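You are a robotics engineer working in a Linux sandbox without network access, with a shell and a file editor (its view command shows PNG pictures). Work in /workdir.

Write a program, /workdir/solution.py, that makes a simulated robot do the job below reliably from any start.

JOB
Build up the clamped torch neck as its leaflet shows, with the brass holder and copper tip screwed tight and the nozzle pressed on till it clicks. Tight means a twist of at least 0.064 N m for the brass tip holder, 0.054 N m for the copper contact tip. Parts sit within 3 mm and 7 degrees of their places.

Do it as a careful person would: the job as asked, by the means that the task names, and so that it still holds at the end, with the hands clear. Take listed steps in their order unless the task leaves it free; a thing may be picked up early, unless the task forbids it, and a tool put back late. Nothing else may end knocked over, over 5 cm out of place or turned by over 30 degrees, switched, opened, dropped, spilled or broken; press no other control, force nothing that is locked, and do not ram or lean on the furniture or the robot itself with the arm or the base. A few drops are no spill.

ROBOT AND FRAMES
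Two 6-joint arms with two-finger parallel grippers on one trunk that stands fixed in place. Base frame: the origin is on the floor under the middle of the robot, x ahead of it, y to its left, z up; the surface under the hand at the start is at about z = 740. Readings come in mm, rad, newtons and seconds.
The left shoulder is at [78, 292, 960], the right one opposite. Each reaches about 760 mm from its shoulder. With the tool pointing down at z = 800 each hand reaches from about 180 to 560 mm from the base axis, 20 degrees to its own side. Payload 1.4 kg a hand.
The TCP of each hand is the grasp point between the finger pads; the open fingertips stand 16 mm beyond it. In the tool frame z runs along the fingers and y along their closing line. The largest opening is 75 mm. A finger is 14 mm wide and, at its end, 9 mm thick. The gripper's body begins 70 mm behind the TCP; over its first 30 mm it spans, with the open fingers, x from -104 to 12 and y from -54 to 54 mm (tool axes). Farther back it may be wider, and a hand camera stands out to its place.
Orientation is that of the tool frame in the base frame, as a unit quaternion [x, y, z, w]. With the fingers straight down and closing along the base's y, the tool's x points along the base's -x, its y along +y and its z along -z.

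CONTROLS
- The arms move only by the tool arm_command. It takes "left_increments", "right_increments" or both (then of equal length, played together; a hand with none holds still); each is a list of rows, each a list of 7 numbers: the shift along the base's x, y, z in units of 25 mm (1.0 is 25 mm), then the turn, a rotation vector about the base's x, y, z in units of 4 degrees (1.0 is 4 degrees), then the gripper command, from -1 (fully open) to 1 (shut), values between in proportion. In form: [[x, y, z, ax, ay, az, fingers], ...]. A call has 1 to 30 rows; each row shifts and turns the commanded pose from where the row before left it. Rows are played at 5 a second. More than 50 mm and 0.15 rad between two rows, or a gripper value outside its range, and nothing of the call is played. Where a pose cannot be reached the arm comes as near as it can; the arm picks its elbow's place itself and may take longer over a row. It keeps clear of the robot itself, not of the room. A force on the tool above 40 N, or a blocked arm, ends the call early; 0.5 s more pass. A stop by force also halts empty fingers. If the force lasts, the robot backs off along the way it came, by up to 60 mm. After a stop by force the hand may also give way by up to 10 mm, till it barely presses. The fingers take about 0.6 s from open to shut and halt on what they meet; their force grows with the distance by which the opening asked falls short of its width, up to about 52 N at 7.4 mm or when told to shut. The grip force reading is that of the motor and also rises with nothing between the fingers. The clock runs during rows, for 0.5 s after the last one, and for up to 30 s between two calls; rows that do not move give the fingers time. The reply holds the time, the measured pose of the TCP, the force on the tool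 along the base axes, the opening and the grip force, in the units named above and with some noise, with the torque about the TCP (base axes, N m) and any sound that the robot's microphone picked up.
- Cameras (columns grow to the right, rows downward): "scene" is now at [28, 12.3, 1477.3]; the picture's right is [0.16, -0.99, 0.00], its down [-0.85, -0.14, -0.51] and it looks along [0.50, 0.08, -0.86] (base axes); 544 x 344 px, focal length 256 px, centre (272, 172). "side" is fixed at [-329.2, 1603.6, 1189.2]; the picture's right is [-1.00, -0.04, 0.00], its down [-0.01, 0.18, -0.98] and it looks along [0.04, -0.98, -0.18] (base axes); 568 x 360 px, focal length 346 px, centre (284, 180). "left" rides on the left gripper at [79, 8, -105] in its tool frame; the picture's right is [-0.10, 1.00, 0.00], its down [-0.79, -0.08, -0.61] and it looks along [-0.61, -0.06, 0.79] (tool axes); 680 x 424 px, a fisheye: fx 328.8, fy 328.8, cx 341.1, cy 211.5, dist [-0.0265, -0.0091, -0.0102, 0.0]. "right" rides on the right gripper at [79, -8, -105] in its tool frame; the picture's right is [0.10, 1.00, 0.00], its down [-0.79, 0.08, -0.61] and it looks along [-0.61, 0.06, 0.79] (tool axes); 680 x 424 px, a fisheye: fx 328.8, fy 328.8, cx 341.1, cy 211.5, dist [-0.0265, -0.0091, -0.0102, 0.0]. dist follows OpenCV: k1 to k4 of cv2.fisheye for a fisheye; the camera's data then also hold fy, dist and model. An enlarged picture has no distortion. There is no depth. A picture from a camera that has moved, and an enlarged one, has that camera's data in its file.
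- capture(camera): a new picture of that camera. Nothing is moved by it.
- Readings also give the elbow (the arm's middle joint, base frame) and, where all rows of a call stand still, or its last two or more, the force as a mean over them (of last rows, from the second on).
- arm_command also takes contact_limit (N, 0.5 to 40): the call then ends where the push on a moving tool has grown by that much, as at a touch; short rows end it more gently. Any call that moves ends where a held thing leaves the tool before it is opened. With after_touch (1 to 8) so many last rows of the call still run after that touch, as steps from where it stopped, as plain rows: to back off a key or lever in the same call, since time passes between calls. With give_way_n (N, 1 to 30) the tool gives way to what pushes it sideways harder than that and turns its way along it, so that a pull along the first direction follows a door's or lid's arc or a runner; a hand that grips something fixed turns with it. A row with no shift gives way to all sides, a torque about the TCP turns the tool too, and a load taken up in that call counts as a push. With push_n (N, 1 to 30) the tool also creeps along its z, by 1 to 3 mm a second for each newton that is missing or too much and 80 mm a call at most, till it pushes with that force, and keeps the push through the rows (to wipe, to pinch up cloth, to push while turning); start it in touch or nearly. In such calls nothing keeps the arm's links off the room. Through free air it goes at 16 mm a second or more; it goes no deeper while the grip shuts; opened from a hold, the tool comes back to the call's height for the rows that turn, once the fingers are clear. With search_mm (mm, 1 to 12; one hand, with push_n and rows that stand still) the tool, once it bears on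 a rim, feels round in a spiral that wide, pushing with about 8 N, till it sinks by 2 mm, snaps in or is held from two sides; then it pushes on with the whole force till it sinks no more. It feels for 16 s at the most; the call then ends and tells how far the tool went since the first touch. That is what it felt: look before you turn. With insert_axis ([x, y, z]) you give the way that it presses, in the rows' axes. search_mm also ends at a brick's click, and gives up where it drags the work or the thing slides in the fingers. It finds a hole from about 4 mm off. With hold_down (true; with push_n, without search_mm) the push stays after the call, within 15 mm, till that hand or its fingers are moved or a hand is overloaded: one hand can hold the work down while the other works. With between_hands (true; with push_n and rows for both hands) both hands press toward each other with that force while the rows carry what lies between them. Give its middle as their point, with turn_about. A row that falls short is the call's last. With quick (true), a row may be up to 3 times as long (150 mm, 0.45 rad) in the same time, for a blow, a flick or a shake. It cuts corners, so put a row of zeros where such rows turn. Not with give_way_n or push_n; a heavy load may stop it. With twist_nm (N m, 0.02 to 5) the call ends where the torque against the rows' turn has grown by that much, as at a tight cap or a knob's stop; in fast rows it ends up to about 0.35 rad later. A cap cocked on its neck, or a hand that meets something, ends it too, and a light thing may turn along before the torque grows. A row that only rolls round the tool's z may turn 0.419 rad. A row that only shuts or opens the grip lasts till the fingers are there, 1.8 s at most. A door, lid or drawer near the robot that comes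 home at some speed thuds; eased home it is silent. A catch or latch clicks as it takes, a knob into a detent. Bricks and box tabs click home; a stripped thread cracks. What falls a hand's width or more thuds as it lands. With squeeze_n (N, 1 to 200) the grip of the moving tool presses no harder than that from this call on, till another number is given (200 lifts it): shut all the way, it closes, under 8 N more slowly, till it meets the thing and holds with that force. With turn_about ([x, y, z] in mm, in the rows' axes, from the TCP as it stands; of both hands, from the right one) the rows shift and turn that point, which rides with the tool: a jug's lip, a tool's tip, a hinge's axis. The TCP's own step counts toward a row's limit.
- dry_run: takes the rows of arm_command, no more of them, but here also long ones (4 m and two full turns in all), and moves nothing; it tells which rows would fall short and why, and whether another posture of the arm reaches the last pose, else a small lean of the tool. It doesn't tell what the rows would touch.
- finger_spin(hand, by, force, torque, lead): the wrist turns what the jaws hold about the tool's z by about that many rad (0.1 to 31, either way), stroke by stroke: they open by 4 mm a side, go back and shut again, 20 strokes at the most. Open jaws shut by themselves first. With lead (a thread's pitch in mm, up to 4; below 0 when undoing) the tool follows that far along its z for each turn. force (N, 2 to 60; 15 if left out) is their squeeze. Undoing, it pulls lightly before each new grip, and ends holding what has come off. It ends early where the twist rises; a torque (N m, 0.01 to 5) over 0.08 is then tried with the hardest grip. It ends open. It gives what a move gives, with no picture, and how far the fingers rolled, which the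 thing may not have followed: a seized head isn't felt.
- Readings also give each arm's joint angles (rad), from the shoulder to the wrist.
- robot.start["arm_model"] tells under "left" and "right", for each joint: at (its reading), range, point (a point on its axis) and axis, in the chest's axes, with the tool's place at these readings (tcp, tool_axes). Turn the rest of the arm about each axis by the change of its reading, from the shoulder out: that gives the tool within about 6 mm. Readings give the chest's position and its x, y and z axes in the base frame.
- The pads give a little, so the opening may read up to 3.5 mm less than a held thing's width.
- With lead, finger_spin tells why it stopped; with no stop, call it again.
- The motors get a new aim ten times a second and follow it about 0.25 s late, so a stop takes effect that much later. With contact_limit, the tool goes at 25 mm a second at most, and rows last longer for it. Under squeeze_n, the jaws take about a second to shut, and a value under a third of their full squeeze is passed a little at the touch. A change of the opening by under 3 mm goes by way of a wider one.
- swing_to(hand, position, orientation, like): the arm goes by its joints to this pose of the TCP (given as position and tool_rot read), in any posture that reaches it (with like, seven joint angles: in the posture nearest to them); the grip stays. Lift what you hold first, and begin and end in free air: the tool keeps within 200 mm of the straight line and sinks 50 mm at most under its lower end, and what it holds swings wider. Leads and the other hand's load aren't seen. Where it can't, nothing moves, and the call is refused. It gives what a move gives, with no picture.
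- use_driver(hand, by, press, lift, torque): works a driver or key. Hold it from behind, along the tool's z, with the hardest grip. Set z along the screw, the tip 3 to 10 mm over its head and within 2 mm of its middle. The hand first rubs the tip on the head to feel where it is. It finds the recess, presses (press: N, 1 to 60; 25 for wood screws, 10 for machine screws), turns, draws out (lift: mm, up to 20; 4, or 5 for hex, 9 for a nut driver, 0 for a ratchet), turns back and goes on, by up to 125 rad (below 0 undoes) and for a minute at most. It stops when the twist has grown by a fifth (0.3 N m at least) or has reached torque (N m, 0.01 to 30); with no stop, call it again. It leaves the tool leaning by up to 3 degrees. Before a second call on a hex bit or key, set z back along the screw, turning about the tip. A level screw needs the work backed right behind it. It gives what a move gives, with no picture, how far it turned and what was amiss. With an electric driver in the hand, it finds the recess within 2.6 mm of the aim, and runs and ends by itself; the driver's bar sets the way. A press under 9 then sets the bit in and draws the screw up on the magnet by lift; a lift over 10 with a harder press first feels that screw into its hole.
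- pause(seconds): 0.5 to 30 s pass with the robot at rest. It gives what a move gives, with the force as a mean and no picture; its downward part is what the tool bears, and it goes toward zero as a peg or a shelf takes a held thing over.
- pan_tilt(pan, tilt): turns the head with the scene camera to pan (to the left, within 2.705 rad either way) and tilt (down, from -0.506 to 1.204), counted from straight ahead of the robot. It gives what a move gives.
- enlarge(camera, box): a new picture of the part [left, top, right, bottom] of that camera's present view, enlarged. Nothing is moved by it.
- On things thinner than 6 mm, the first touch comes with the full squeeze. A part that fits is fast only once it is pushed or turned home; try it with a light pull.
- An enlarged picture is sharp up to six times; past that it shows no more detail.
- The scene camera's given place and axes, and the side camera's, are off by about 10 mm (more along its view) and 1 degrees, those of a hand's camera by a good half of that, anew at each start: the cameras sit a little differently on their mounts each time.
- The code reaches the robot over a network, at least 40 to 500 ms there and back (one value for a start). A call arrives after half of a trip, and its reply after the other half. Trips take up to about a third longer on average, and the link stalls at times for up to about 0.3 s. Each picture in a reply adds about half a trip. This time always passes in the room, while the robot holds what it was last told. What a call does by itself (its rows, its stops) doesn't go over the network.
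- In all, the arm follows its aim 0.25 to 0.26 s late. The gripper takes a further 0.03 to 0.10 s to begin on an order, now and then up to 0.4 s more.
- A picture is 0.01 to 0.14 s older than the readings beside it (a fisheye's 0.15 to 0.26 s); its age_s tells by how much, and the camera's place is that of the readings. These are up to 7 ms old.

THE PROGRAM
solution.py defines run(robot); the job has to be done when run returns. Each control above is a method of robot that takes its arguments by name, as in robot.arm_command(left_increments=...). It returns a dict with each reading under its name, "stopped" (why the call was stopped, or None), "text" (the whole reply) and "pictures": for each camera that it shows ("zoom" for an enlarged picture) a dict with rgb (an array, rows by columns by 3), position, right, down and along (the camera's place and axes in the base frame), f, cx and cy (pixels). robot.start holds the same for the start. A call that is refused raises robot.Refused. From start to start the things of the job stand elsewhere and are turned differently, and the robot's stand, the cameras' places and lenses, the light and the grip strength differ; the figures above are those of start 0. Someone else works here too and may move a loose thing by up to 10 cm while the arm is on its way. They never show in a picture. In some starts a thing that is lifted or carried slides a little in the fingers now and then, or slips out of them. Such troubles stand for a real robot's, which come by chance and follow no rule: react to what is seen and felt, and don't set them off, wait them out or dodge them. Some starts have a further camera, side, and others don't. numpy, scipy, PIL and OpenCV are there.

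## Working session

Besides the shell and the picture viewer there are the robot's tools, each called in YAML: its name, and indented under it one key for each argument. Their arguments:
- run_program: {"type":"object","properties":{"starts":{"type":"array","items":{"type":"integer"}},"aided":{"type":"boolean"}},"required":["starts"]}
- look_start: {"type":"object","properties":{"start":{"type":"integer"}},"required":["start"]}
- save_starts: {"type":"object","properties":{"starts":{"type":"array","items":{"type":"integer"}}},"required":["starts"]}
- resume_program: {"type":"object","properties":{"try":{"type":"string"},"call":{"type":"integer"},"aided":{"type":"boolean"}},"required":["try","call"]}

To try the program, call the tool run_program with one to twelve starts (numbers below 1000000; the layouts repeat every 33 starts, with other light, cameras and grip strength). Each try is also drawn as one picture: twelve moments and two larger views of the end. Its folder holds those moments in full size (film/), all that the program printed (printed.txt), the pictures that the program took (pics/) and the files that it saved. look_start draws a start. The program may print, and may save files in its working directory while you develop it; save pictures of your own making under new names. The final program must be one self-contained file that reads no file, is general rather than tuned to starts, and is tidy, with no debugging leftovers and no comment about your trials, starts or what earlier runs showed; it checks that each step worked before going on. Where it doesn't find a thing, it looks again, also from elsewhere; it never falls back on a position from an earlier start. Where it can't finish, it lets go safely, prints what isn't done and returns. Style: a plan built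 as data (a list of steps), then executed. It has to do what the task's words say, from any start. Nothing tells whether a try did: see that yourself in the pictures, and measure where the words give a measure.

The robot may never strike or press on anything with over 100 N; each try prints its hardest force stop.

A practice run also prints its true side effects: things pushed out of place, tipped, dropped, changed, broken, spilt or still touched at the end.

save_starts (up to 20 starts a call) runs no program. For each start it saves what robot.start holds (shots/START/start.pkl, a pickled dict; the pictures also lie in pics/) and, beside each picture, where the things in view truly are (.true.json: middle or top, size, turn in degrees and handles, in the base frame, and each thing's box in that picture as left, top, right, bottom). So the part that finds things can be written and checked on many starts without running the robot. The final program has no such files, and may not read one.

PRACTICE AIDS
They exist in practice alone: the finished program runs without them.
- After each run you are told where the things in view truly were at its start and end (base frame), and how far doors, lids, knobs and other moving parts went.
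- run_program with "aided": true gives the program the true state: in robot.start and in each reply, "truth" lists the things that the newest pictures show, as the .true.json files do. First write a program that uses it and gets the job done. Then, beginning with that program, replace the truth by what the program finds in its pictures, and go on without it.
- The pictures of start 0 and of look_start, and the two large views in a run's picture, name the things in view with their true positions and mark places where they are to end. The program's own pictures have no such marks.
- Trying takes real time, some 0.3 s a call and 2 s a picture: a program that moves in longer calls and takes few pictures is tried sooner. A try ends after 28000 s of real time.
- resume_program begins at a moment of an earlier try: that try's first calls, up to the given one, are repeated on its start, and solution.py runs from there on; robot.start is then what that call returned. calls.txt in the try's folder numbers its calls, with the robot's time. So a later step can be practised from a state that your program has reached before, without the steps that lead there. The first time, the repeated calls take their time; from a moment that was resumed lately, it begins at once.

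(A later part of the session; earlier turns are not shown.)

View /workdir/runs/066_start243/film.png

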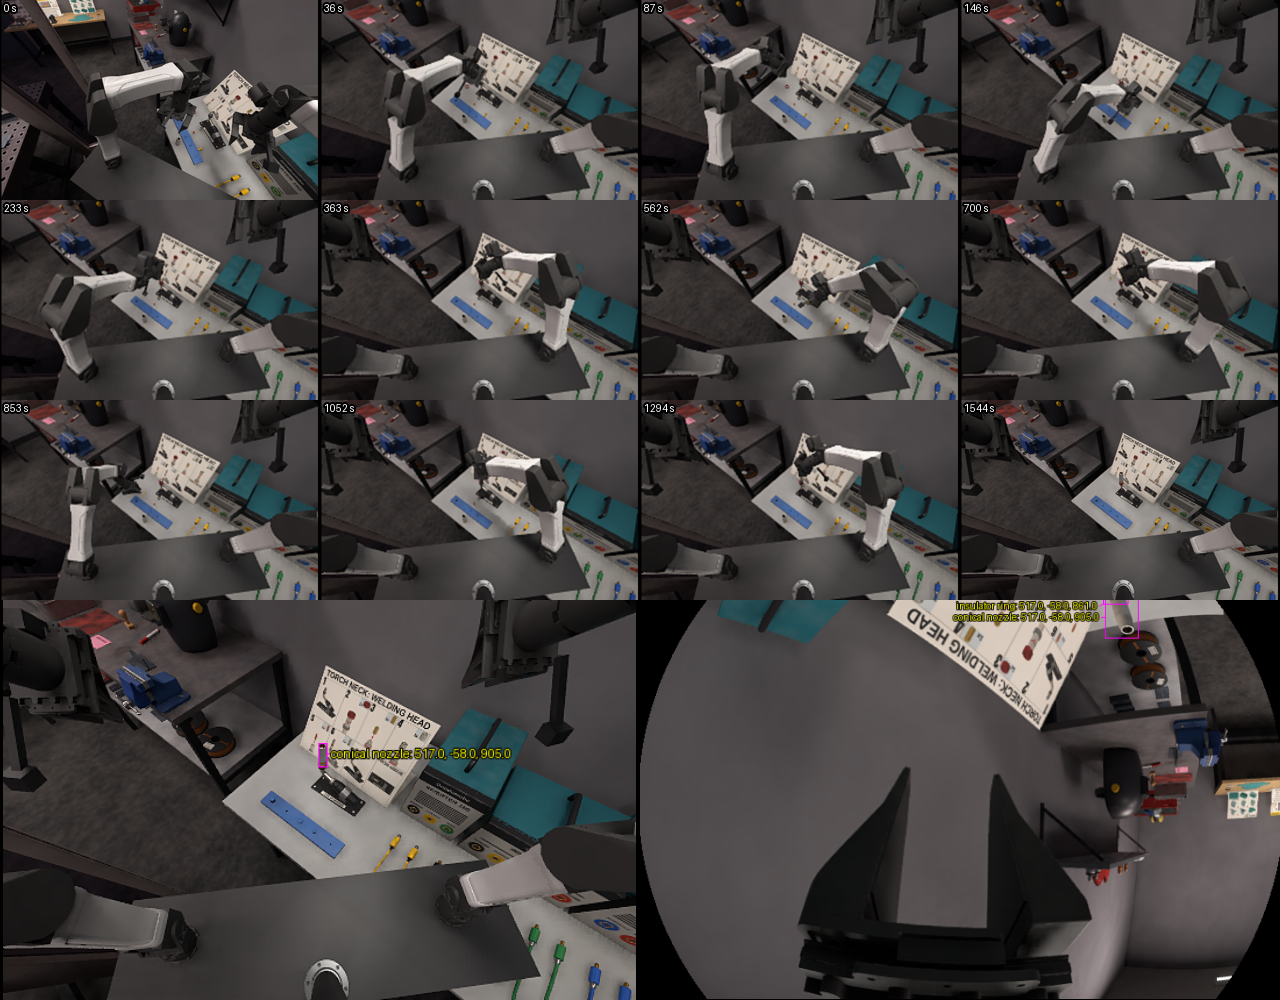

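```bash
cd /workdir && cat pm.py; wc -l runs/066_start243/calls.txt; cut -c1-170 runs/066_start243/calls.txt | sed -n 1,12p; grep -n -i -E "thud|sound|left the|leaves|slip|click" runs/066_start243/calls.txt | cut -c1-220 | head -40; grep -n -E "upside down|is not on the neck" solution.py
```

```text
"""pm.py RUN from to [cols]: the hand pictures of a run's calls, small."""
from dbg import *
import sys
run=sys.argv[1];lo,hi=int(sys.argv[2]),int(sys.argv[3])
calls=[l.split() for l in open(f'runs/{run}/calls.txt') if l[0].isdigit()]
fs=[f for f in sorted(glob.glob(f'runs/{run}/pics/*.png'),key=lambda f:int(os.path.basename(f).split('_')[0])) if not os.path.basename(f).startswith('000')]
pc=[c for c in calls if c[-1] in('capture','enlarge')];ims=[]
for c,f in zip(pc,fs):
    if lo<=int(c[0])<=hi:
        p=json.load(open(f[:-4]+'.json'))
        if p['position'][2]>1400: continue
        im=Image.open(f).convert('RGB').rotate(180);im.thumbnail((226,226));im=np.array(im)
        cv2.putText(im,'%s %s'%(c[0],np.round(p['position']).astype(int)),(2,12),0,.4,(255,255,0));ims.append(im)
print(len(ims));sheet(ims[:48],8)
1033 runs/066_start243/calls.txt
1 5.8 s arm_command
2 11.2 s arm_command
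3 11.3 s capture
4 13.0 s pan_tilt
5 13.2 s capture
6 13.4 s enlarge
7 13.7 s enlarge
8 14.5 s capture
9 14.7 s enlarge
10 14.9 s enlarge
11 15.2 s enlarge
12 15.4 s enlarge
1258:    raise Trouble(f"the {part.name} is not on the neck")
1934:            raise Trouble(f"the {part.name} is upside down")
```

```bash
cd /workdir && ls runs/066_start243/pics | grep png | sort -n | tr '\n' ' '; grep -n -E "finger_spin|swing_to|pan_tilt" runs/066_start243/calls.txt | cut -c1-150 | head -80
```

```text
000_left.png 000_right.png 000_scene.png 000_side.png 005_scene.png 007_scene.png 008_zoom.png 009_zoom.png 010_scene.png 011_zoom.png 012_zoom.png 013_zoom.png 014_zoom.png 015_zoom.png 016_zoom.png 022_zoom.png 023_zoom.png 028_zoom.png 029_zoom.png 034_zoom.png 035_zoom.png 040_zoom.png 041_zoom.png 046_zoom.png 047_zoom.png 052_zoom.png 057_zoom.png 062_zoom.png 067_zoom.png 073_zoom.png 078_zoom.png 089_zoom.png 094_zoom.png 095_zoom.png 098_zoom.png 099_zoom.png 104_zoom.png 105_zoom.png 111_zoom.png 117_zoom.png 118_zoom.png 123_zoom.png 128_zoom.png 140_zoom.png 145_zoom.png 174_zoom.png 178_zoom.png 190_zoom.png 196_zoom.png 197_zoom.png 200_zoom.png 201_zoom.png 205_zoom.png 206_zoom.png 212_zoom.png 217_zoom.png 218_zoom.png 226_zoom.png 227_zoom.png 231_zoom.png 232_zoom.png 237_zoom.png 238_zoom.png 243_zoom.png 244_zoom.png 248_zoom.png 249_zoom.png 254_zoom.png 258_zoom.png 262_zoom.png 266_zoom.png 267_zoom.png 331_zoom.png 332_zoom.png 394_zoom.png 395_zoom.png 405_zoom.png 409_zoom.png 417_zoom.png 423_zoom.png 449_zoom.png 453_zoom.png 463_zoom.png 468_zoom.png 469_zoom.png 473_zoom.png 474_zoom.png 478_zoom.png 479_zoom.png 485_zoom.png 486_zoom.png 492_zoom.png 493_zoom.png 500_zoom.png 501_zoom.png 507_zoom.png 508_zoom.png 513_zoom.png 518_zoom.png 519_zoom.png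 525_zoom.png 526_zoom.png 533_zoom.png 534_zoom.png 540_zoom.png 541_zoom.png 547_scene.png 548_zoom.png 549_zoom.png 550_zoom.png 551_zoom.png 552_zoom.png 553_zoom.png 554_zoom.png 555_zoom.png 556_zoom.png 557_zoom.png 558_zoom.png 559_zoom.png 560_zoom.png 561_zoom.png 562_zoom.png 563_zoom.png 567_zoom.png 568_zoom.png 569_zoom.png 573_zoom.png 574_zoom.png 576_zoom.png 582_zoom.png 586_zoom.png 590_zoom.png 603_zoom.png 607_zoom.png 632_zoom.png 636_zoom.png 649_zoom.png 654_zoom.png 655_zoom.png 658_zoom.png 659_zoom.png 663_zoom.png 664_zoom.png 670_zoom.png 675_zoom.png 676_zoom.png 683_zoom.png 684_zoom.png 737_zoom.png 738_zoom.png 788_zoom.png 789_zoom.png 797_zoom.png 798_zoom.png 805_zoom.png 809_zoom.png 818_zoom.png 822_zoom.png 823_zoom.png 826_zoom.png 827_zoom.png 831_zoom.png 832_zoom.png 837_zoom.png 843_zoom.png 844_zoom.png 848_zoom.png 852_zoom.png 859_zoom.png 863_zoom.png 864_zoom.png 867_zoom.png 868_zoom.png 872_zoom.png 873_zoom.png 878_zoom.png 883_zoom.png 884_zoom.png 885_zoom.png 886_zoom.png 984_zoom.png 985_zoom.png 1033_zoom.png 1037_zoom.png 1045_zoom.png 1049_zoom.png 1053_zoom.png 1054_zoom.png 1057_zoom.png 1058_zoom.png 1062_zoom.png 1063_zoom.png 1068_zoom.png 1074_zoom.png 1075_zoom.png 1076_zoom.png 1077_zoom.png 1090_zoom.png 1091_zoom.png 4:4 13.0 s pan_tilt
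```

```bash
cd /workdir && sed -n 1195,1262p solution.py; sed -n 1895,1975p solution.py; grep -n "def sheet" -A12 dbg.py; python pm.py 066_start243 370 580
```

```text
def measure_hold(arm):
    if not arm.laden:
        raise Trouble(f"the {arm.load.name} is not between the fingers")
    if not see_hold(arm):
        raise Trouble(f"the {arm.load.name} cannot be made out between the fingers")


def sight_loose(arm, part, radius):
    """Looks at a loose part and lines the hand's frame up with it."""
    leaning_over = 0.1 < abs(part.pose[2, 2]) < 0.97
    fit = see_part(arm, part, part.pose, radius, 5 if leaning_over else 1.2)
    if fit.score < 0.7 and not part.end_known:
        fit = max(fit, see_tumbled(arm, part, radius), key=lambda found: found.score - 0.12 * (found is not fit))
    if fit.score < SEEN + 0.1 * (abs(fit.pose[:3, 2] @ part.pose[:3, 2]) < 0.85):
        part.lose()
        raise Trouble(f"the {part.name} is not where it was")
    seen = part.end_for_end(fit.pose) if part.reversible and fit.pose[:3, 2] @ part.pose[:3, 2] < -0.5 else fit.pose
    middle, R = part.middle(part.pose), part.level(seen[:3, :3])
    if middle[2] < TABLE + 70:
        middle[2] = arm.bench.floor(middle, R) + part.depth(R)
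    arm.shift = arm.shift + middle - part.middle(seen)
    part.pose = part.about(middle, R)


def seek_on_neck(arm, part):
    """Looks whether a lost part has stayed on the neck, in its place or caught on top."""
    for turn in (0, 35):
        if face(arm, arm.bench.top + (part.mouth + 5) * UP, turn, 40, 90):
            sight_neck(arm)
            fits = [see_part(arm, part, frame(arm.bench.top + height * UP), 9) for height in (part.loose, part.mouth)]
            fit = max(fits, key=lambda found: found.score)
            if fit.score > 0.7:
                part.pose, part.mounted = fit.pose, in_place(part, fit.pose, arm.bench.top)
                return True
    return False


def in_place(part, pose, top):
    offset = pose[:3, 3] - top
    return np.hypot(*offset[:2]) < 3 and offset[2] < part.loose + 4 and tilt_of(pose) < 10 * DEG


def centred(part, pose, eye, top):
    """The pose upright on the neck's axis that lies on the same line of sight."""
    sight = part.middle(pose) - eye
    height = eye[2] + sight[2] * ((top - eye)[:2] @ sight[:2]) / (sight[:2] @ sight[:2])
    return spun(heading(pose[:3, 0]), [*top[:2], height - part.length / 2])


def sight_mounted(arm, part):
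    """Looks at a part on the neck, from other sides too if need be; gives the height of its foot over the neck."""
    for turn in (None, 0, 35, -35):
        if turn is not None:
            arm.withdraw(backed(arm.aim, 25))
            face(arm, part.middle(part.pose), turn, 40, 70)
        if sight_neck(arm):
            fit = see_part(arm, part, part.pose, 4)
            if fit.score > SEEN and in_place(part, fit.pose, arm.bench.top):
                part.pose = centred(part, fit.pose, arm.camera[:3, 3], arm.bench.top)
                return part.pose[2, 3] - arm.bench.top[2]
    part.pose, part.mounted = None, False
    raise Trouble(f"the {part.name} is not on the neck")


# ---------------------------------------------------------------- the head camera


    def turn(self, angle, down=0.0, trim=0.0):
        angles = np.linspace(self.angle, angle, int(abs(angle - self.angle) / (7.6 * DEG)) + 2)[1:]
        self.angle = angle
        self.arm.follow([self.hand(step, down) for step in angles], trim)

    def stroke(self, start, squeeze, length=STROKE, pieces=1, give=np.inf):
        """Grips, turns clockwise and opens; gives the twists felt, and whether the jaws were forced apart by give."""
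        self.turn(start, trim=0.5)
        if squeeze:
            self.arm.close_on(self.part, frame(), squeeze)
        narrowest, twists = self.arm.gap, []
        for angle in np.linspace(start, max(start - length, -self.sweep), pieces + 1)[1:]:
            self.turn(angle, down=1.5)
            lever = (self.arm.pose[:3, 3] - self.arm.bench.top) / 1000
            twists.append(self.arm.read("wrist_torque")[2] + np.cross(lever, self.arm.read("force"))[2])
            narrowest = min(narrowest, self.arm.gap)
            if forced := self.arm.gap > narrowest + give:
                break
        if squeeze:
            self.arm.open(self.opening)
            self.height = max(self.part.seat, self.height - self.PITCH * (start - self.angle) / (2 * np.pi))
        return twists, forced

    def leave(self):
        self.arm.withdraw(backed(self.arm.aim, 45))


def screw_by_flats(arm, part):
    """Screws a hexagon on till it forces the jaws apart and no longer follows them, which takes over 0.1 N m.

    Both its ends look alike, but only one takes the stud: the other slips right down over it and turns freely."""
    wrench, before, free_strokes = Wrench(arm, part, 0, (45, 50, 55, 60), 40 * DEG), None, 0
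    for _ in range(10):
        left, yaw = wrench.sight(), heading(part.pose[:3, 0])
        if before is not None and abs(wrapped(yaw - before, 60 * DEG)) < 5 * DEG and left < SEATED:
            return wrench.leave()
        if left < SEATED and free_strokes >= 16:
            part.pose, part.mounted, part.end_known = part.end_for_end(part.pose), False, True
            raise Trouble(f"the {part.name} is upside down")
        start = wrapped(yaw + 20 * DEG - wrench.centre, 60 * DEG) + 10 * DEG
        for count in range(12 if left > 3 else 8):
            near_seat = wrench.height < part.seat + SEATED
            _, forced = wrench.stroke(start, 20, pieces=4 if near_seat else 1, give=0.5)
            if forced and near_seat:
                break
            start = wrench.angle + wrench.STROKE
        before = yaw if forced and count == 0 else None
        free_strokes = free_strokes + count + 1 if left < SEATED and not forced else 0
    raise Trouble(f"the {part.name} does not come tight")


def screw_by_friction(arm, part, tight):
    """Screws a round part down to its seat, till the hardest grip slips on it well over the twist called tight."""
    wrench = Wrench(arm, part, 3, (45, 50, 55, 60), 30 * DEG)
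    left = max(wrench.sight(), part.loose - part.seat + 0.5)
    for _ in range(6):
        for _ in range(int(6 * max(left, 0) / wrench.PITCH) + 2):
            wrench.stroke(30 * DEG, FULL_SQUEEZE)
        if wrench.sight() < SEATED:
            gripping, idle = ([wrench.stroke(18 * DEG, squeeze, 36 * DEG, 3)[0] for _ in range(4)]
                              for squeeze in (FULL_SQUEEZE, 0))
            twist = np.mean(gripping, 0).max() - np.mean(idle)
            print(f"The {part.name} resists a twist of {twist:.3f} N m.")
            if twist > 1.4 * tight:
                return wrench.leave()
        left = wrench.height - part.seat
    raise Trouble(f"the {part.name} does not come tight")


def press_home(arm, part):
    """Pushes a part straight down, harder and harder, till it clicks."""
    wrench = Wrench(arm, part, 8, (35, 40, 45, 50, 55, 60), 0.0)
    for _ in range(4):
        left = wrench.sight()
        if left < (2 if "snap" in arm.link.heard else 0.6):
            return wrench.leave()
        arm.close_on(part, frame(), FULL_SQUEEZE)
        start, sunk = arm.pose[2, 3], 0.0
        for force in np.arange(2, 31, 1.5):
            arm.push(wrench.hand(0, sunk), -force * UP)
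19:def sheet(ims,cols,path='/workdir/v/a.png'):
20-    h=max(i.shape[0] for i in ims);w=max(i.shape[1] for i in ims);rows=-(-len(ims)//cols)
21-    W=np.zeros((rows*h,cols*w,3),np.uint8)
22-    for k,i in enumerate(ims): W[k//cols*h:k//cols*h+i.shape[0],k%cols*w:k%cols*w+i.shape[1]]=i
23-    Image.fromarray(W).save(path)
24-import lib,os,copy
25-NAMES={'ring':'insulator ring','holder':'brass tip holder','diffuser':'gas diffuser','tip':'copper contact tip','nozzle':'conical nozzle'}
26-mkparts=torch_parts
27-def truth(link,name):
28-    return next((t for t in link.readings.get('truth',[]) if name in t['name']),None)
29-def from_truth(link,bench):
30-    for p in bench.parts:
31-        t=truth(link,p.name)
40
```

View /workdir/v/a.png

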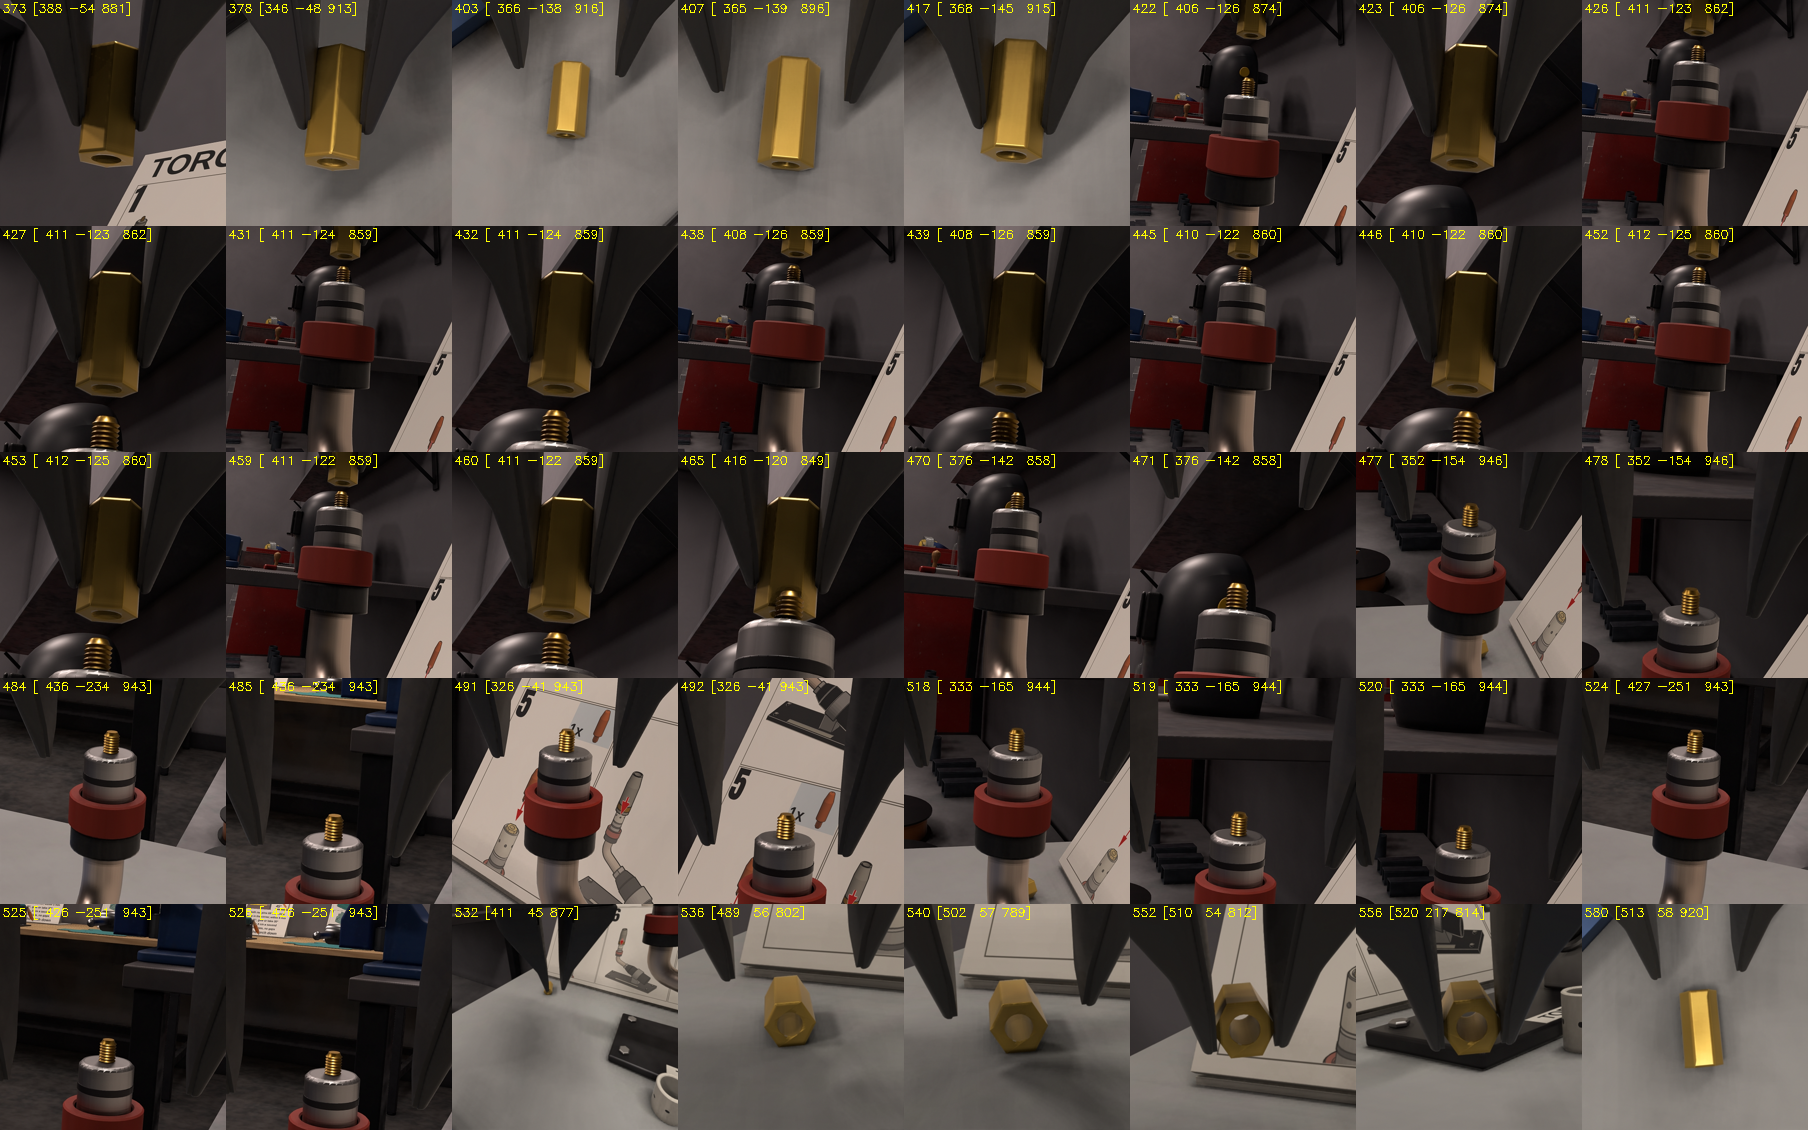

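```bash
cd /workdir && grep -n -E "^def |^class |^    def " solution.py | sed -n 1,260p
```

```text
21:def unit(v):
26:def rotation(vector):
35:def rotvec(R):
42:def swing(a, b):
50:def frame(p=(0, 0, 0), R=None):
58:def spun(angle, p=(0, 0, 0)):
62:def inverse(T):
66:def carry(T, points):
70:def nudged(T, step):
75:def difference(T, start):
80:def turned(T, angle, centre, axis=UP):
85:def raised(T, height):
89:def backed(T, distance):
93:def spread(shift, turn):
98:def tilt_of(T):
102:def angle_between(A, B):
106:def heading(v):
110:def wrapped(angle, period=2 * np.pi):
116:def segments(pairs, step, trim=0.7):
128:def circle(r, z, step):
135:def joined(edge_sets):
139:def behind_convex(points, eye, normals, limits):
147:class Lathe:
151:    def __init__(self, section, rims=(), bevels=()):
158:    def hides(self, points, eye):
164:    def edges(self, eye, step):
187:class Prism:
190:    def __init__(self, sides, length, bore=None, stride=1):
198:    def hides(self, points, eye):
201:    def edges(self, eye, step):
211:def tube(outer, bore, length, bevel):
217:class Fingers:
224:    def __init__(self, gap):
227:    def hides(self, points, eye):
231:    def edges(self, eye, step):
239:class Plate:
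247:    def hides(self, points, eye, rods=BODY):
256:    def edges(self, eye, step):
269:class Stack:
272:    def __init__(self, members, shown=None):
275:    def hides(self, points, eye, skip=None):
279:    def edges(self, eye, step):
305:def camera_pose(picture):
310:class View:
313:    def __init__(self, picture, pose, blockers=(), shrink=3):
326:    def eye(self):
329:    def project(self, points):
333:    def ray(self, pixels):
337:    def shows(self, pixels, border=4):
340:    def outline(self, shape, pose, step=0.6, whole=False, hidden=False):
354:    def edges_near(self, pixels, normals, reach, most=5):
372:class Fit:
377:    def __init__(self, pairs, prior, covariance, start=None, rounds=THOROUGH):
389:    def measure(self, view, shape, reach):
397:    def crowd(view, points, pixels):
402:    def improve(self, slopes, distance, clarity, crowd, reach, tries):
425:def candidates(view, shape, poses, radius):
448:def locate(view, shape, prior, covariance, radius, attitudes=(np.eye(3),)):
471:def leaning(yaw, lean):
476:class Chain:
479:    def __init__(self, side):
489:    def frames(self, q, errors=None):
501:    def correction(self, q, slack=0.0):
506:    def slopes(self, q, point):
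515:    def give(self, q, force):
521:    def joints(self, T):
537:    def solve(self, T, slack=0.0, rounds=4):
545:def headroom(q):
559:class Trouble(Exception):
563:class NoWay(Trouble):
567:def lying(towards, tilt=np.pi / 2):
573:class Part:
595:    def radius(self):
598:    def span(self, hold):
602:    def middle(self, pose):
605:    def about(self, middle, R):
609:    def end_for_end(self, pose):
612:    def tries(self, hand):
617:    def lose(self):
621:    def ends(self, pose):
624:    def skin(self, depth=0.0):
629:    def spheres(self):
635:    def depth(self, R):
639:    def level(self, R):
646:    def spins(self):
650:    def attitudes(self, tilt):
658:def hand_spheres(gap, sign):
668:def placed(spheres, pose):
672:def outside(beyond):
676:def to_box(points, middle, half):
680:def to_cylinder(points, radius, low, high):
685:def to_rod(points, a, b, radius):
691:def remoteness(points):
697:class Bench:
703:    def __init__(self, parts):
707:    def top(self):
711:    def summit(self):
715:    def spots(self, xs, ys):
719:    def inland(self, points):
724:    def stack(self, shown=None):
729:    def scenery(self, neck=True):
735:    def hidden(self, part, pose, eye):
740:    def floor(self, point, R):
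748:    def distances(self, points, ignore=()):
765:    def clearance(self, spheres, ignore=()):
768:    def intrusion(self, spheres):
784:def quaternion_matrix(quaternion):
790:class Link:
793:    def __init__(self, robot):
796:    def call(self, control, **arguments):
806:class Arm:
809:    def __init__(self, link, side, bench):
822:    def read(self, name):
826:    def q(self):
830:    def gap(self):
834:    def motor_pose(self):
838:    def correction(self):
842:    def pose(self):
846:    def camera(self):
850:    def aim(self):
854:    def solve(self, pose, slack=0.0, rounds=4):
857:    def reach(self, *poses):
860:    def outward(self, point):
863:    def spheres(self, q, carried):
869:    def crowding(self, pose):
876:    def rows(self, aims):
881:    def play(self, aims, trim=0.0, **options):
894:    def rehearse(self, aims):
899:    def aims(self, poses):
908:    def straight(self, goal, step):
914:    def follow(self, poses, trim=0.0):
917:    def line(self, goal, step=12.0, trim=0.0):
920:    def settle(self, goal, step, tolerance=0.9):
932:    def touch_down(self, pose, depth, press):
940:    def withdraw(self, goal):
949:    def push(self, pose, force):
954:    def open(self, opening):
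958:    def shut(self, squeeze):
962:    def close_on(self, part, hold, squeeze):
970:    def laden(self):
974:    def joint_path(self, corners):
983:    def risk(self, path, margin):
997:    def ways(self, end):
1011:    def travel(self, goal, margin=24.0):
1026:    def rise(self):
1033:    def rest(self):
1039:    def look(self, points, margin, neck=True):
1058:    def find_fingers(self):
1067:    def learn(self, view, fit):
1090:def facing(point, yaw, lean, back):
1096:def sight_neck(arm, with_plate=False):
1121:def face(arm, point, turn, lean, back, margin=24.0):
1133:def calibrate(arm):
1150:def see_part(arm, part, pose, radius, tilt=1.2):
1162:def see_tumbled(arm, part, radius):
1171:def seek_slipped(arm):
1182:def see_hold(arm):
1184:    def better(old, new):
1197:def measure_hold(arm):
1204:def sight_loose(arm, part, radius):
1221:def seek_on_neck(arm, part):
1234:def in_place(part, pose, top):
1239:def centred(part, pose, eye, top):
1246:def sight_mounted(arm, part):
1263:class Head:
1267:    def __init__(self, link):
1270:    def glance(self, point=None):
1280:    def study(self, points):
1303:def top_view(view, place, half, step):
1314:def best_slabs(level, points, half, step, yaws, count):
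1335:def clamp_guesses(view):
1344:def fit_clamp(view, guess):
1356:def levelling(view, neck):
1363:def find_board(view, neck):
1379:def distinct(poses, count):
1388:class Finder:
1391:    def __init__(self, view, bench, cell, height_doubt):
1401:    def likeness(self, points):
1406:    def resting(self, part, pose):
1416:    def odds(self, part, pose):
1424:    def merit(self, part, fit):
1429:    def attend(self, part):
1445:    def refine(self, part, guesses, doubt):
1459:    def find(self, part, places):
1496:class Grasp:
1505:def grip(spin, lean, low, bite=12.0):
1512:def within_pads(x, z):
1517:def purchase(part, hand):
1523:def poised(hold, foot):
1529:def stance(arm, part, hold):
1542:def over_table(hand, spheres=hand_spheres(10, 0)):
1547:def weigh(arm, part, foot, hand, cost=0.0, graze=0.0):
1549:    def room(gap, poses, ignore=()):
1576:def side_grips(part, leans, bites=BITES, step=15):
1589:def end_grips(part):
1600:def spare_grips(part):
1609:def best_grasp(arm, part, pose, grips, near=None, either_end=True, graze=0.0):
1627:def working_leans(arm, part):
1633:def free_spots(bench, part):
1645:def resting_place(arm, part, hold, good=lambda foot: True):
1647:    def roomy(grasp):
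1663:def plan_fetch(arms, part, choice, near=None):
1667:    def direct(arm, pose, near=None):
1670:    def cost(option):
1688:def free_ways(bench, part):
1692:    def room(shift):
1704:def can_push(arm, part, start, shift):
1715:def plan_push(arms, part):
1738:def pick_up(arms, arm, part, grasp, place):
1772:def push_clear(arm, part, start, shift):
1785:def set_down(arm, place):
1804:def check_hold(arm):
1812:def take_bearings(arm):
1818:def put_on(arm):
1823:    def at(forward, height, tilt=0.0, left=0.0):
1826:    def foot():
1862:class Wrench:
1866:    def __init__(self, arm, part, higher, leans, sweep):
1879:    def hand(self, angle, down=0.0):
1883:    def come_near(self):
1888:    def sight(self):
1896:    def turn(self, angle, down=0.0, trim=0.0):
1901:    def stroke(self, start, squeeze, length=STROKE, pieces=1, give=np.inf):
1919:    def leave(self):
1923:def screw_by_flats(arm, part):
1947:def screw_by_friction(arm, part, tight):
1965:def press_home(arm, part):
1992:def torch_parts():
2002:class Job:
2007:    def __init__(self, robot):
2011:    def rise(self):
2015:    def survey(self):
2029:    def look_over(self, area):
2044:    def search(self, part):
2061:    def look_down(self, part, spot):
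2071:    def rest(self, but=None):
2076:    def take(self, arm):
2083:    def mount(self, part):
2102:    def recover(self):
2115:    def let_go(self):
2120:    def do(self, name, fasten=None, *arguments):
2127:    def attempt(self, action, *arguments):
2154:def run(robot):
```

```bash
cd /workdir && sed -n 418,475p runs/066_start243/calls.txt; ls; ls -lt --time-style=full-iso runs | head -45 | awk '{print $7,$9}'
```

```text
418 619.0 s dry_run
419 625.6 s arm_command
420 626.5 s arm_command
421 627.7 s pause
422 627.8 s enlarge
423 628.4 s enlarge
424 630.3 s arm_command
425 631.5 s pause
426 631.6 s enlarge
427 632.2 s enlarge
428 633.5 s arm_command
429 634.6 s arm_command
430 635.7 s pause
431 635.9 s enlarge
432 636.5 s enlarge
433 638.2 s arm_command
434 641.1 s arm_command
435 643.4 s arm_command
436 644.6 s arm_command
437 645.8 s pause
438 646.0 s enlarge
439 646.6 s enlarge
440 648.3 s arm_command
441 651.2 s arm_command
442 653.4 s arm_command
443 654.5 s arm_command
444 655.6 s pause
445 655.8 s enlarge
446 656.4 s enlarge
447 658.1 s arm_command
448 661.0 s arm_command
449 663.4 s arm_command
450 664.4 s arm_command
451 665.6 s pause
452 665.8 s enlarge
453 666.4 s enlarge
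454 668.1 s arm_command
455 671.0 s arm_command
456 673.3 s arm_command
457 674.4 s arm_command
458 675.5 s pause
459 675.6 s enlarge
460 676.3 s enlarge
461 678.0 s arm_command
462 680.8 s arm_command
463 681.9 s arm_command
464 683.0 s pause
465 683.2 s enlarge
466 685.3 s arm_command
467 685.5 s dry_run
468 687.8 s arm_command
469 689.0 s pause
470 689.1 s enlarge
471 689.7 s enlarge
472 691.4 s dry_run
473 693.0 s arm_command
474 693.2 s dry_run
475 696.7 s arm_command
__pycache__
benches.pkl
cal.py
chk.py
dbg.py
dev.py
dev.sol
devrun.py
ed.py
exp.py
heads.pkl
ims.py
kin.py
last.sh
lg.sh
lib.py
m31.pkl
mk.sh
mont.py
neckfits.pkl
o1.txt
o2.txt
old
pics
pm.py
poses.pkl
prof
runs
shapefit.py
short.sol
shots
solution.py
src
st.py
start0
stress.sol
t1.py
t10.py
t11.py
t12.py
t13.py
t14.py
t15.py
t16.py
t17.py
t18.py
t19.py
t2.py
t20.py
t21.py
t22.py
t23.py
t24.py
t25.py
t26.py
t27.py
t28.py
t29.py
t3.py
t30.py
t31.py
t32.py
t33.py
t34.py
t35.py
t36.py
t4.py
t5.py
t6.py
t7.py
t8.new
t8.out
t8.py
t9.py
v
v.sh
vis.py
 
06:14:36.991919852 066_start243
06:06:16.119890079 066_start234
06:05:58.083889006 066_start262
06:05:42.447888077 066_start232
06:05:32.691887497 066_start241
06:05:21.103886808 066_start249
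06:05:02.907885727 066_start240
06:05:01.083885618 066_start233
06:04:50.427884985 066_start231
06:04:25.123883481 066_start236
06:04:22.231883309 066_start235
06:03:54.191881642 066_start238
05:53:05.243843067 065_start239
05:50:16.591833041 065_start237
05:49:24.415829940 065_start223
05:48:44.987827596 065_start227
05:48:16.147825882 065_start222
05:48:13.423825720 065_start224
05:48:02.959825098 065_start242
05:47:44.923824026 065_start230
05:47:20.207822557 065_start226
05:46:59.611821332 065_start228
05:46:49.215820714 065_start225
05:46:47.155820592 065_start229
05:33:47.407774241 064_start212
05:32:52.179770958 064_start214
05:32:15.595768784 064_start210
05:32:00.739767901 064_start216
05:31:50.203767274 064_start215
05:31:42.859766838 064_start221
05:31:31.383766156 064_start217
05:31:29.247766029 064_start219
05:31:22.283765615 064_start220
05:31:00.454285463 064_start211
05:30:58.299764189 064_start213
05:30:35.195762816 064_start218
05:17:20.023715548 063_start209
05:16:05.739711133 062_start209
05:14:27.143705272 061_start209
05:09:19.603686991 060_start12
05:06:22.607676470 060_start39
05:05:33.503673551 060_start209
05:04:56.051671324 060_start31
04:51:06.607622020 059_start209
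```

```bash
cd /workdir && sed -n 806,1032p solution.py
```

```text
class Arm:
    """Moves the point between the fingers to true poses, and takes pictures whose true poses are known."""

    def __init__(self, link, side, bench):
        self.link, self.side, self.bench, self.chain = link, side, bench, Chain(side)
        self.lens = link.readings["pictures"][side]
        self.mount = inverse(self.motor_pose) @ camera_pose(self.lens)
        self.fingers = frame()          # the fingers' true frame in the tool frame, as the camera sees them
        self.slack = 0.0                # which side of its play the shoulder is on, -1 to 1
        self.shift = np.zeros(3)        # what the last look added to the learnt link errors
        self.asked = self.motor_pose    # where the motors come to rest under the last command, if nothing hinders them
        self.opening = WIDE_OPEN        # the opening asked for
        self.sightings, self.uncertainty, self.calibrated = [], None, False
        self.load, self.hold = None, None   # the part in the hand and its pose in the fingers' frame
        self.steady, self.random = False, np.random.default_rng(0)

    def read(self, name):
        return np.array(self.link.readings[f"{self.side}_{name}"], float)

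    @property
    def q(self):
        return np.delete(self.read("joint angles"), 2)

    @property
    def gap(self):
        return float(self.read("finger_gap"))

    @property
    def motor_pose(self):
        return frame(self.read("position"), quaternion_matrix(self.read("tool_rot")))

    @property
    def correction(self):
        return frame(self.shift) @ self.chain.correction(self.q, self.slack)

    @property
    def pose(self):
        return self.correction @ self.motor_pose @ self.fingers

    @property
    def camera(self):
        return self.correction @ self.motor_pose @ self.mount

    @property
    def aim(self):
        """The true pose that the hand is meant to have."""
        return self.correction @ self.asked @ self.fingers

    def solve(self, pose, slack=0.0, rounds=4):
        return self.chain.solve(frame(-self.shift) @ pose @ inverse(self.fingers), slack, rounds)

    def reach(self, *poses):
        return min(headroom(self.solve(pose, rounds=1)[0]) for pose in poses)

    def outward(self, point):
        return heading(point - self.chain.shoulder)

    def spheres(self, q, carried):
        """Spheres that fill the forearm at these joint angles, and where those that ride on the hand are then."""
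        frames = self.chain.frames(q, self.chain.errors)
        return (np.c_[np.linspace(frames[2][:3, 3], frames[3][:3, 3], 5), np.full(5, 50)],
                placed(carried, frame(self.shift) @ frames[6] @ self.fingers))

    def crowding(self, pose):
        """By how much the arm, with its hand at a pose, is too near the back row or its forearm too near anything."""
        forearm, hand = self.spheres(self.solve(pose, rounds=1)[0], hand_spheres(30, self.chain.sign))
        return max(self.bench.intrusion(np.vstack([forearm, hand])), 20 - self.bench.clearance(forearm))

    # -- moving

    def rows(self, aims):
        steps = [difference(b, a) for a, b in zip([self.asked] + aims, aims)]
        grip = float(np.clip(1 - 2 * self.opening / WIDE_OPEN, -1, 1))
        return [[*map(float, step[:3] / 25), *map(float, step[3:] / (4 * DEG)), grip] for step in steps]

    def play(self, aims, trim=0.0, **options):
        """Sends the motors through these poses, a row each; trim is how much of the final miss to make up for."""
        rows, shoulder = self.rows(aims), [self.q[0]] + [self.chain.joints(aim)[0] for aim in aims[:-1]]
        self.steady = False
        for first in range(0, len(rows), 30):
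            reply = self.link.call("arm_command", **{f"{self.side}_increments": rows[first:first + 30]}, **options)
            if reply["stopped"] or "out of reach" in reply["text"]:
                self.asked = self.motor_pose
                raise Trouble(f"the {self.side} arm stopped short: {reply['stopped'] or 'out of reach'}")
        for turn in np.diff(shoulder + [self.q[0]]):
            self.slack = float(np.clip(self.slack + turn / SHOULDER_PLAY, -1, 1))
        self.asked = nudged(aims[-1], trim * difference(self.motor_pose, aims[-1]))

    def rehearse(self, aims):
        """What the robot says to these motor poses, without moving."""
        rows = self.rows(aims[::-1][::-(-len(aims) // 30)][::-1])
        return self.link.call("dry_run", **{f"{self.side}_increments": rows})["text"]

    def aims(self, poses):
        """The motor poses that take the hand through these true poses."""
        aims, slack, shoulder = [], self.slack, self.q[0]
        for pose in poses:
            turn = self.solve(pose, slack)[0][0] - shoulder
            slack, shoulder = float(np.clip(slack + turn / SHOULDER_PLAY, -1, 1)), shoulder + turn
            aims.append(self.solve(pose, slack)[1])
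        return aims

    def straight(self, goal, step):
        start = self.aim
        way = difference(goal, start)
        count = int(max(np.linalg.norm(way[:3]) / step, np.linalg.norm(way[3:]) / 0.1)) + 1
        return [nudged(start, way * k / count) for k in range(1, count + 1)]

    def follow(self, poses, trim=0.0):
        self.play(self.aims(poses), trim)

    def line(self, goal, step=12.0, trim=0.0):
        self.follow(self.straight(goal, step), trim)

    def settle(self, goal, step, tolerance=0.9):
        """Goes to a pose and nudges the hand till the readings put it there, or till it bears on something."""
        free, before = self.read("force")[2], np.inf
        for _ in range(4):
            self.line(goal, step, trim=0.5)
            miss = difference(self.pose, goal)[:3]
            if miss[2] > max(0.5, 0.75 * before) and self.read("force")[2] > free + 5:
                return self.line(raised(goal, miss[2]), step)
            if np.linalg.norm(miss) < tolerance:
                return
            before = miss[2]

    def touch_down(self, pose, depth, press):
        """Lowers the hand, to at most depth below a pose, till something bears it, and stays press mm below there."""
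        for height in np.arange(self.aim[2, 3] - pose[2, 3] - 1.5, -depth, -1.5):
            self.line(raised(pose, height), 1.5)
            if self.pose[2, 3] - self.aim[2, 3] > 3:
                break
        self.line(raised(pose, self.pose[2, 3] - pose[2, 3] - press), 1.5)

    def withdraw(self, goal):
        """Backs away to a pose; if the arm cannot get there, it lifts the hand in any way that it can."""
        ways = [self.aims(self.straight(pose, 6)) for pose in (goal, raised(self.aim, 40)) if self.reach(pose) > 0]
        ways += [[self.chain.frames(self.q - lift * np.eye(6)[joint])[6] for lift in np.linspace(0.01, 0.1, 9)]
                 for joint in (1, 2)]
        for aims in ways:
            if "fall short" not in self.rehearse(aims):
                return self.play(aims, trim=0.5)

    def push(self, pose, force):
        """Aims the soft joints past a pose by just so much that the hand, held there, pushes with this force."""
        q = self.solve(pose)[0]
        self.play([self.chain.frames(q + self.chain.give(q, force))[6]] * 2)

    def open(self, opening):
        self.opening, self.load = min(opening, WIDE_OPEN), None
        self.play([self.asked] * 2)

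    def shut(self, squeeze):
        self.opening = 0.0
        self.play([self.asked] * 3, squeeze_n=squeeze)

    def close_on(self, part, hold, squeeze):
        """Shuts the fingers on a part that has this pose in their frame, and makes sure that they have met it."""
        self.shut(squeeze)
        least, most = part.span(hold)
        if not least - 4.5 < self.gap < most + 1.5:
            raise Trouble(f"the fingers have missed the {part.name}")

    @property
    def laden(self):
        """Whether a load is still between the fingers, if only by its narrow end."""
        return self.load is not None and self.gap > 1

    def joint_path(self, corners):
        path = []
        for a, b in zip([self.q] + corners, corners):
            way = b - a
            turn = abs(way[[0, 4, 5]]).sum() + abs(way[1:4].sum())
            count = int(max(abs(way).max() / 0.09, abs(way[:3]).sum() / 0.065, turn / 0.135)) + 1
            path += [a + way * k / count for k in range(1, count + 1)]
        return path

    def risk(self, path, margin):
        """How much closer than its ends allow, or than the margin, a path brings forearm, hand and load to things."""
        carried = hand_spheres(max(self.gap, self.opening), self.chain.sign)
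        if self.load is not None:
            carried = np.vstack([carried, placed(self.load.spheres(), self.hold)])
        room, depth = [], []
        for q in [self.q] + path:
            body = np.vstack(self.spheres(q, carried))
            room.append(self.bench.clearance(body))
            depth.append(self.bench.intrusion(body))
        rank = np.arange(len(room))
        wanted = np.minimum(margin, np.minimum(room[0] + 2 * rank, room[-1] + 2 * rank[::-1]))
        return max((wanted - room).max(), max(depth) - max(depth[0], depth[-1]))

    def ways(self, end):
        """Ways to six joint angles, as lists of corners, the plainest first."""
        ends, ways = (self.q, end), [[end]]
        detours = [[q - lift * np.array([0, 1, 0, -0.6, 0, 0]) for q in ends] for lift in (0.12, 0.25, 0.45)]
        detours += [[self.chain.joints(raised(backed(self.chain.frames(q)[6], back), up)) for q in ends]
                    for back, up in ((0, 50), (50, 0), (0, 110), (50, 80), (0, 180))]
        detours += [[q + inwards * np.eye(6)[0] for q in ends] for inwards in (0.25, 0.5)]
        for first, last in detours:
            ways += [[first, end], [last, end], [first, last, end]]
        scatter = [0, -0.2, 0, 0, 0, 0], [0, 0.2, 0.2, 0.25, 0.15, 0.2]
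        ways += [[q + self.random.normal(*scatter) for q in ends] + [end] for _ in range(30)]
        furthest_back = min(-0.35, self.q[1], end[1])
        return [way for way in ways if all(headroom(q) >= 0 and q[1] >= furthest_back for q in way)]

    def travel(self, goal, margin=24.0):
        """Goes to a pose, or to six joint angles, by a way that is clear of everything known and of the robot."""
        end = self.solve(goal)[0] if np.ndim(goal) == 2 else goal
        for share in (1.0, 0.55):
            for path in map(self.joint_path, self.ways(end)):
                if self.risk(path, margin * share) < 1.0:
                    aims = [self.chain.frames(q)[6] for q in path]
                    verdict = self.rehearse(aims)
                    if "fall short" not in verdict:
                        self.play(aims, trim=0.5)
                        return
                    if "no clear posture" in verdict:
                        raise NoWay(f"the {self.side} arm would meet the robot's body")
        raise NoWay(f"there is no clear way for the {self.side} arm")

    def rise(self):
        """From where it starts, lifts the arm out of the head's view; it never swings outwards past straight ahead."""
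        q = self.q
        corners = [np.r_[q[0], min(q[1], 0.1), 1.55, RAISED[3:5], q[5]], np.r_[q[0], RAISED[1:5], q[5]],
                   np.r_[min(q[0], 0), RAISED[1:]]]
        self.play([self.chain.frames(q)[6] for q in self.joint_path(corners)])
```

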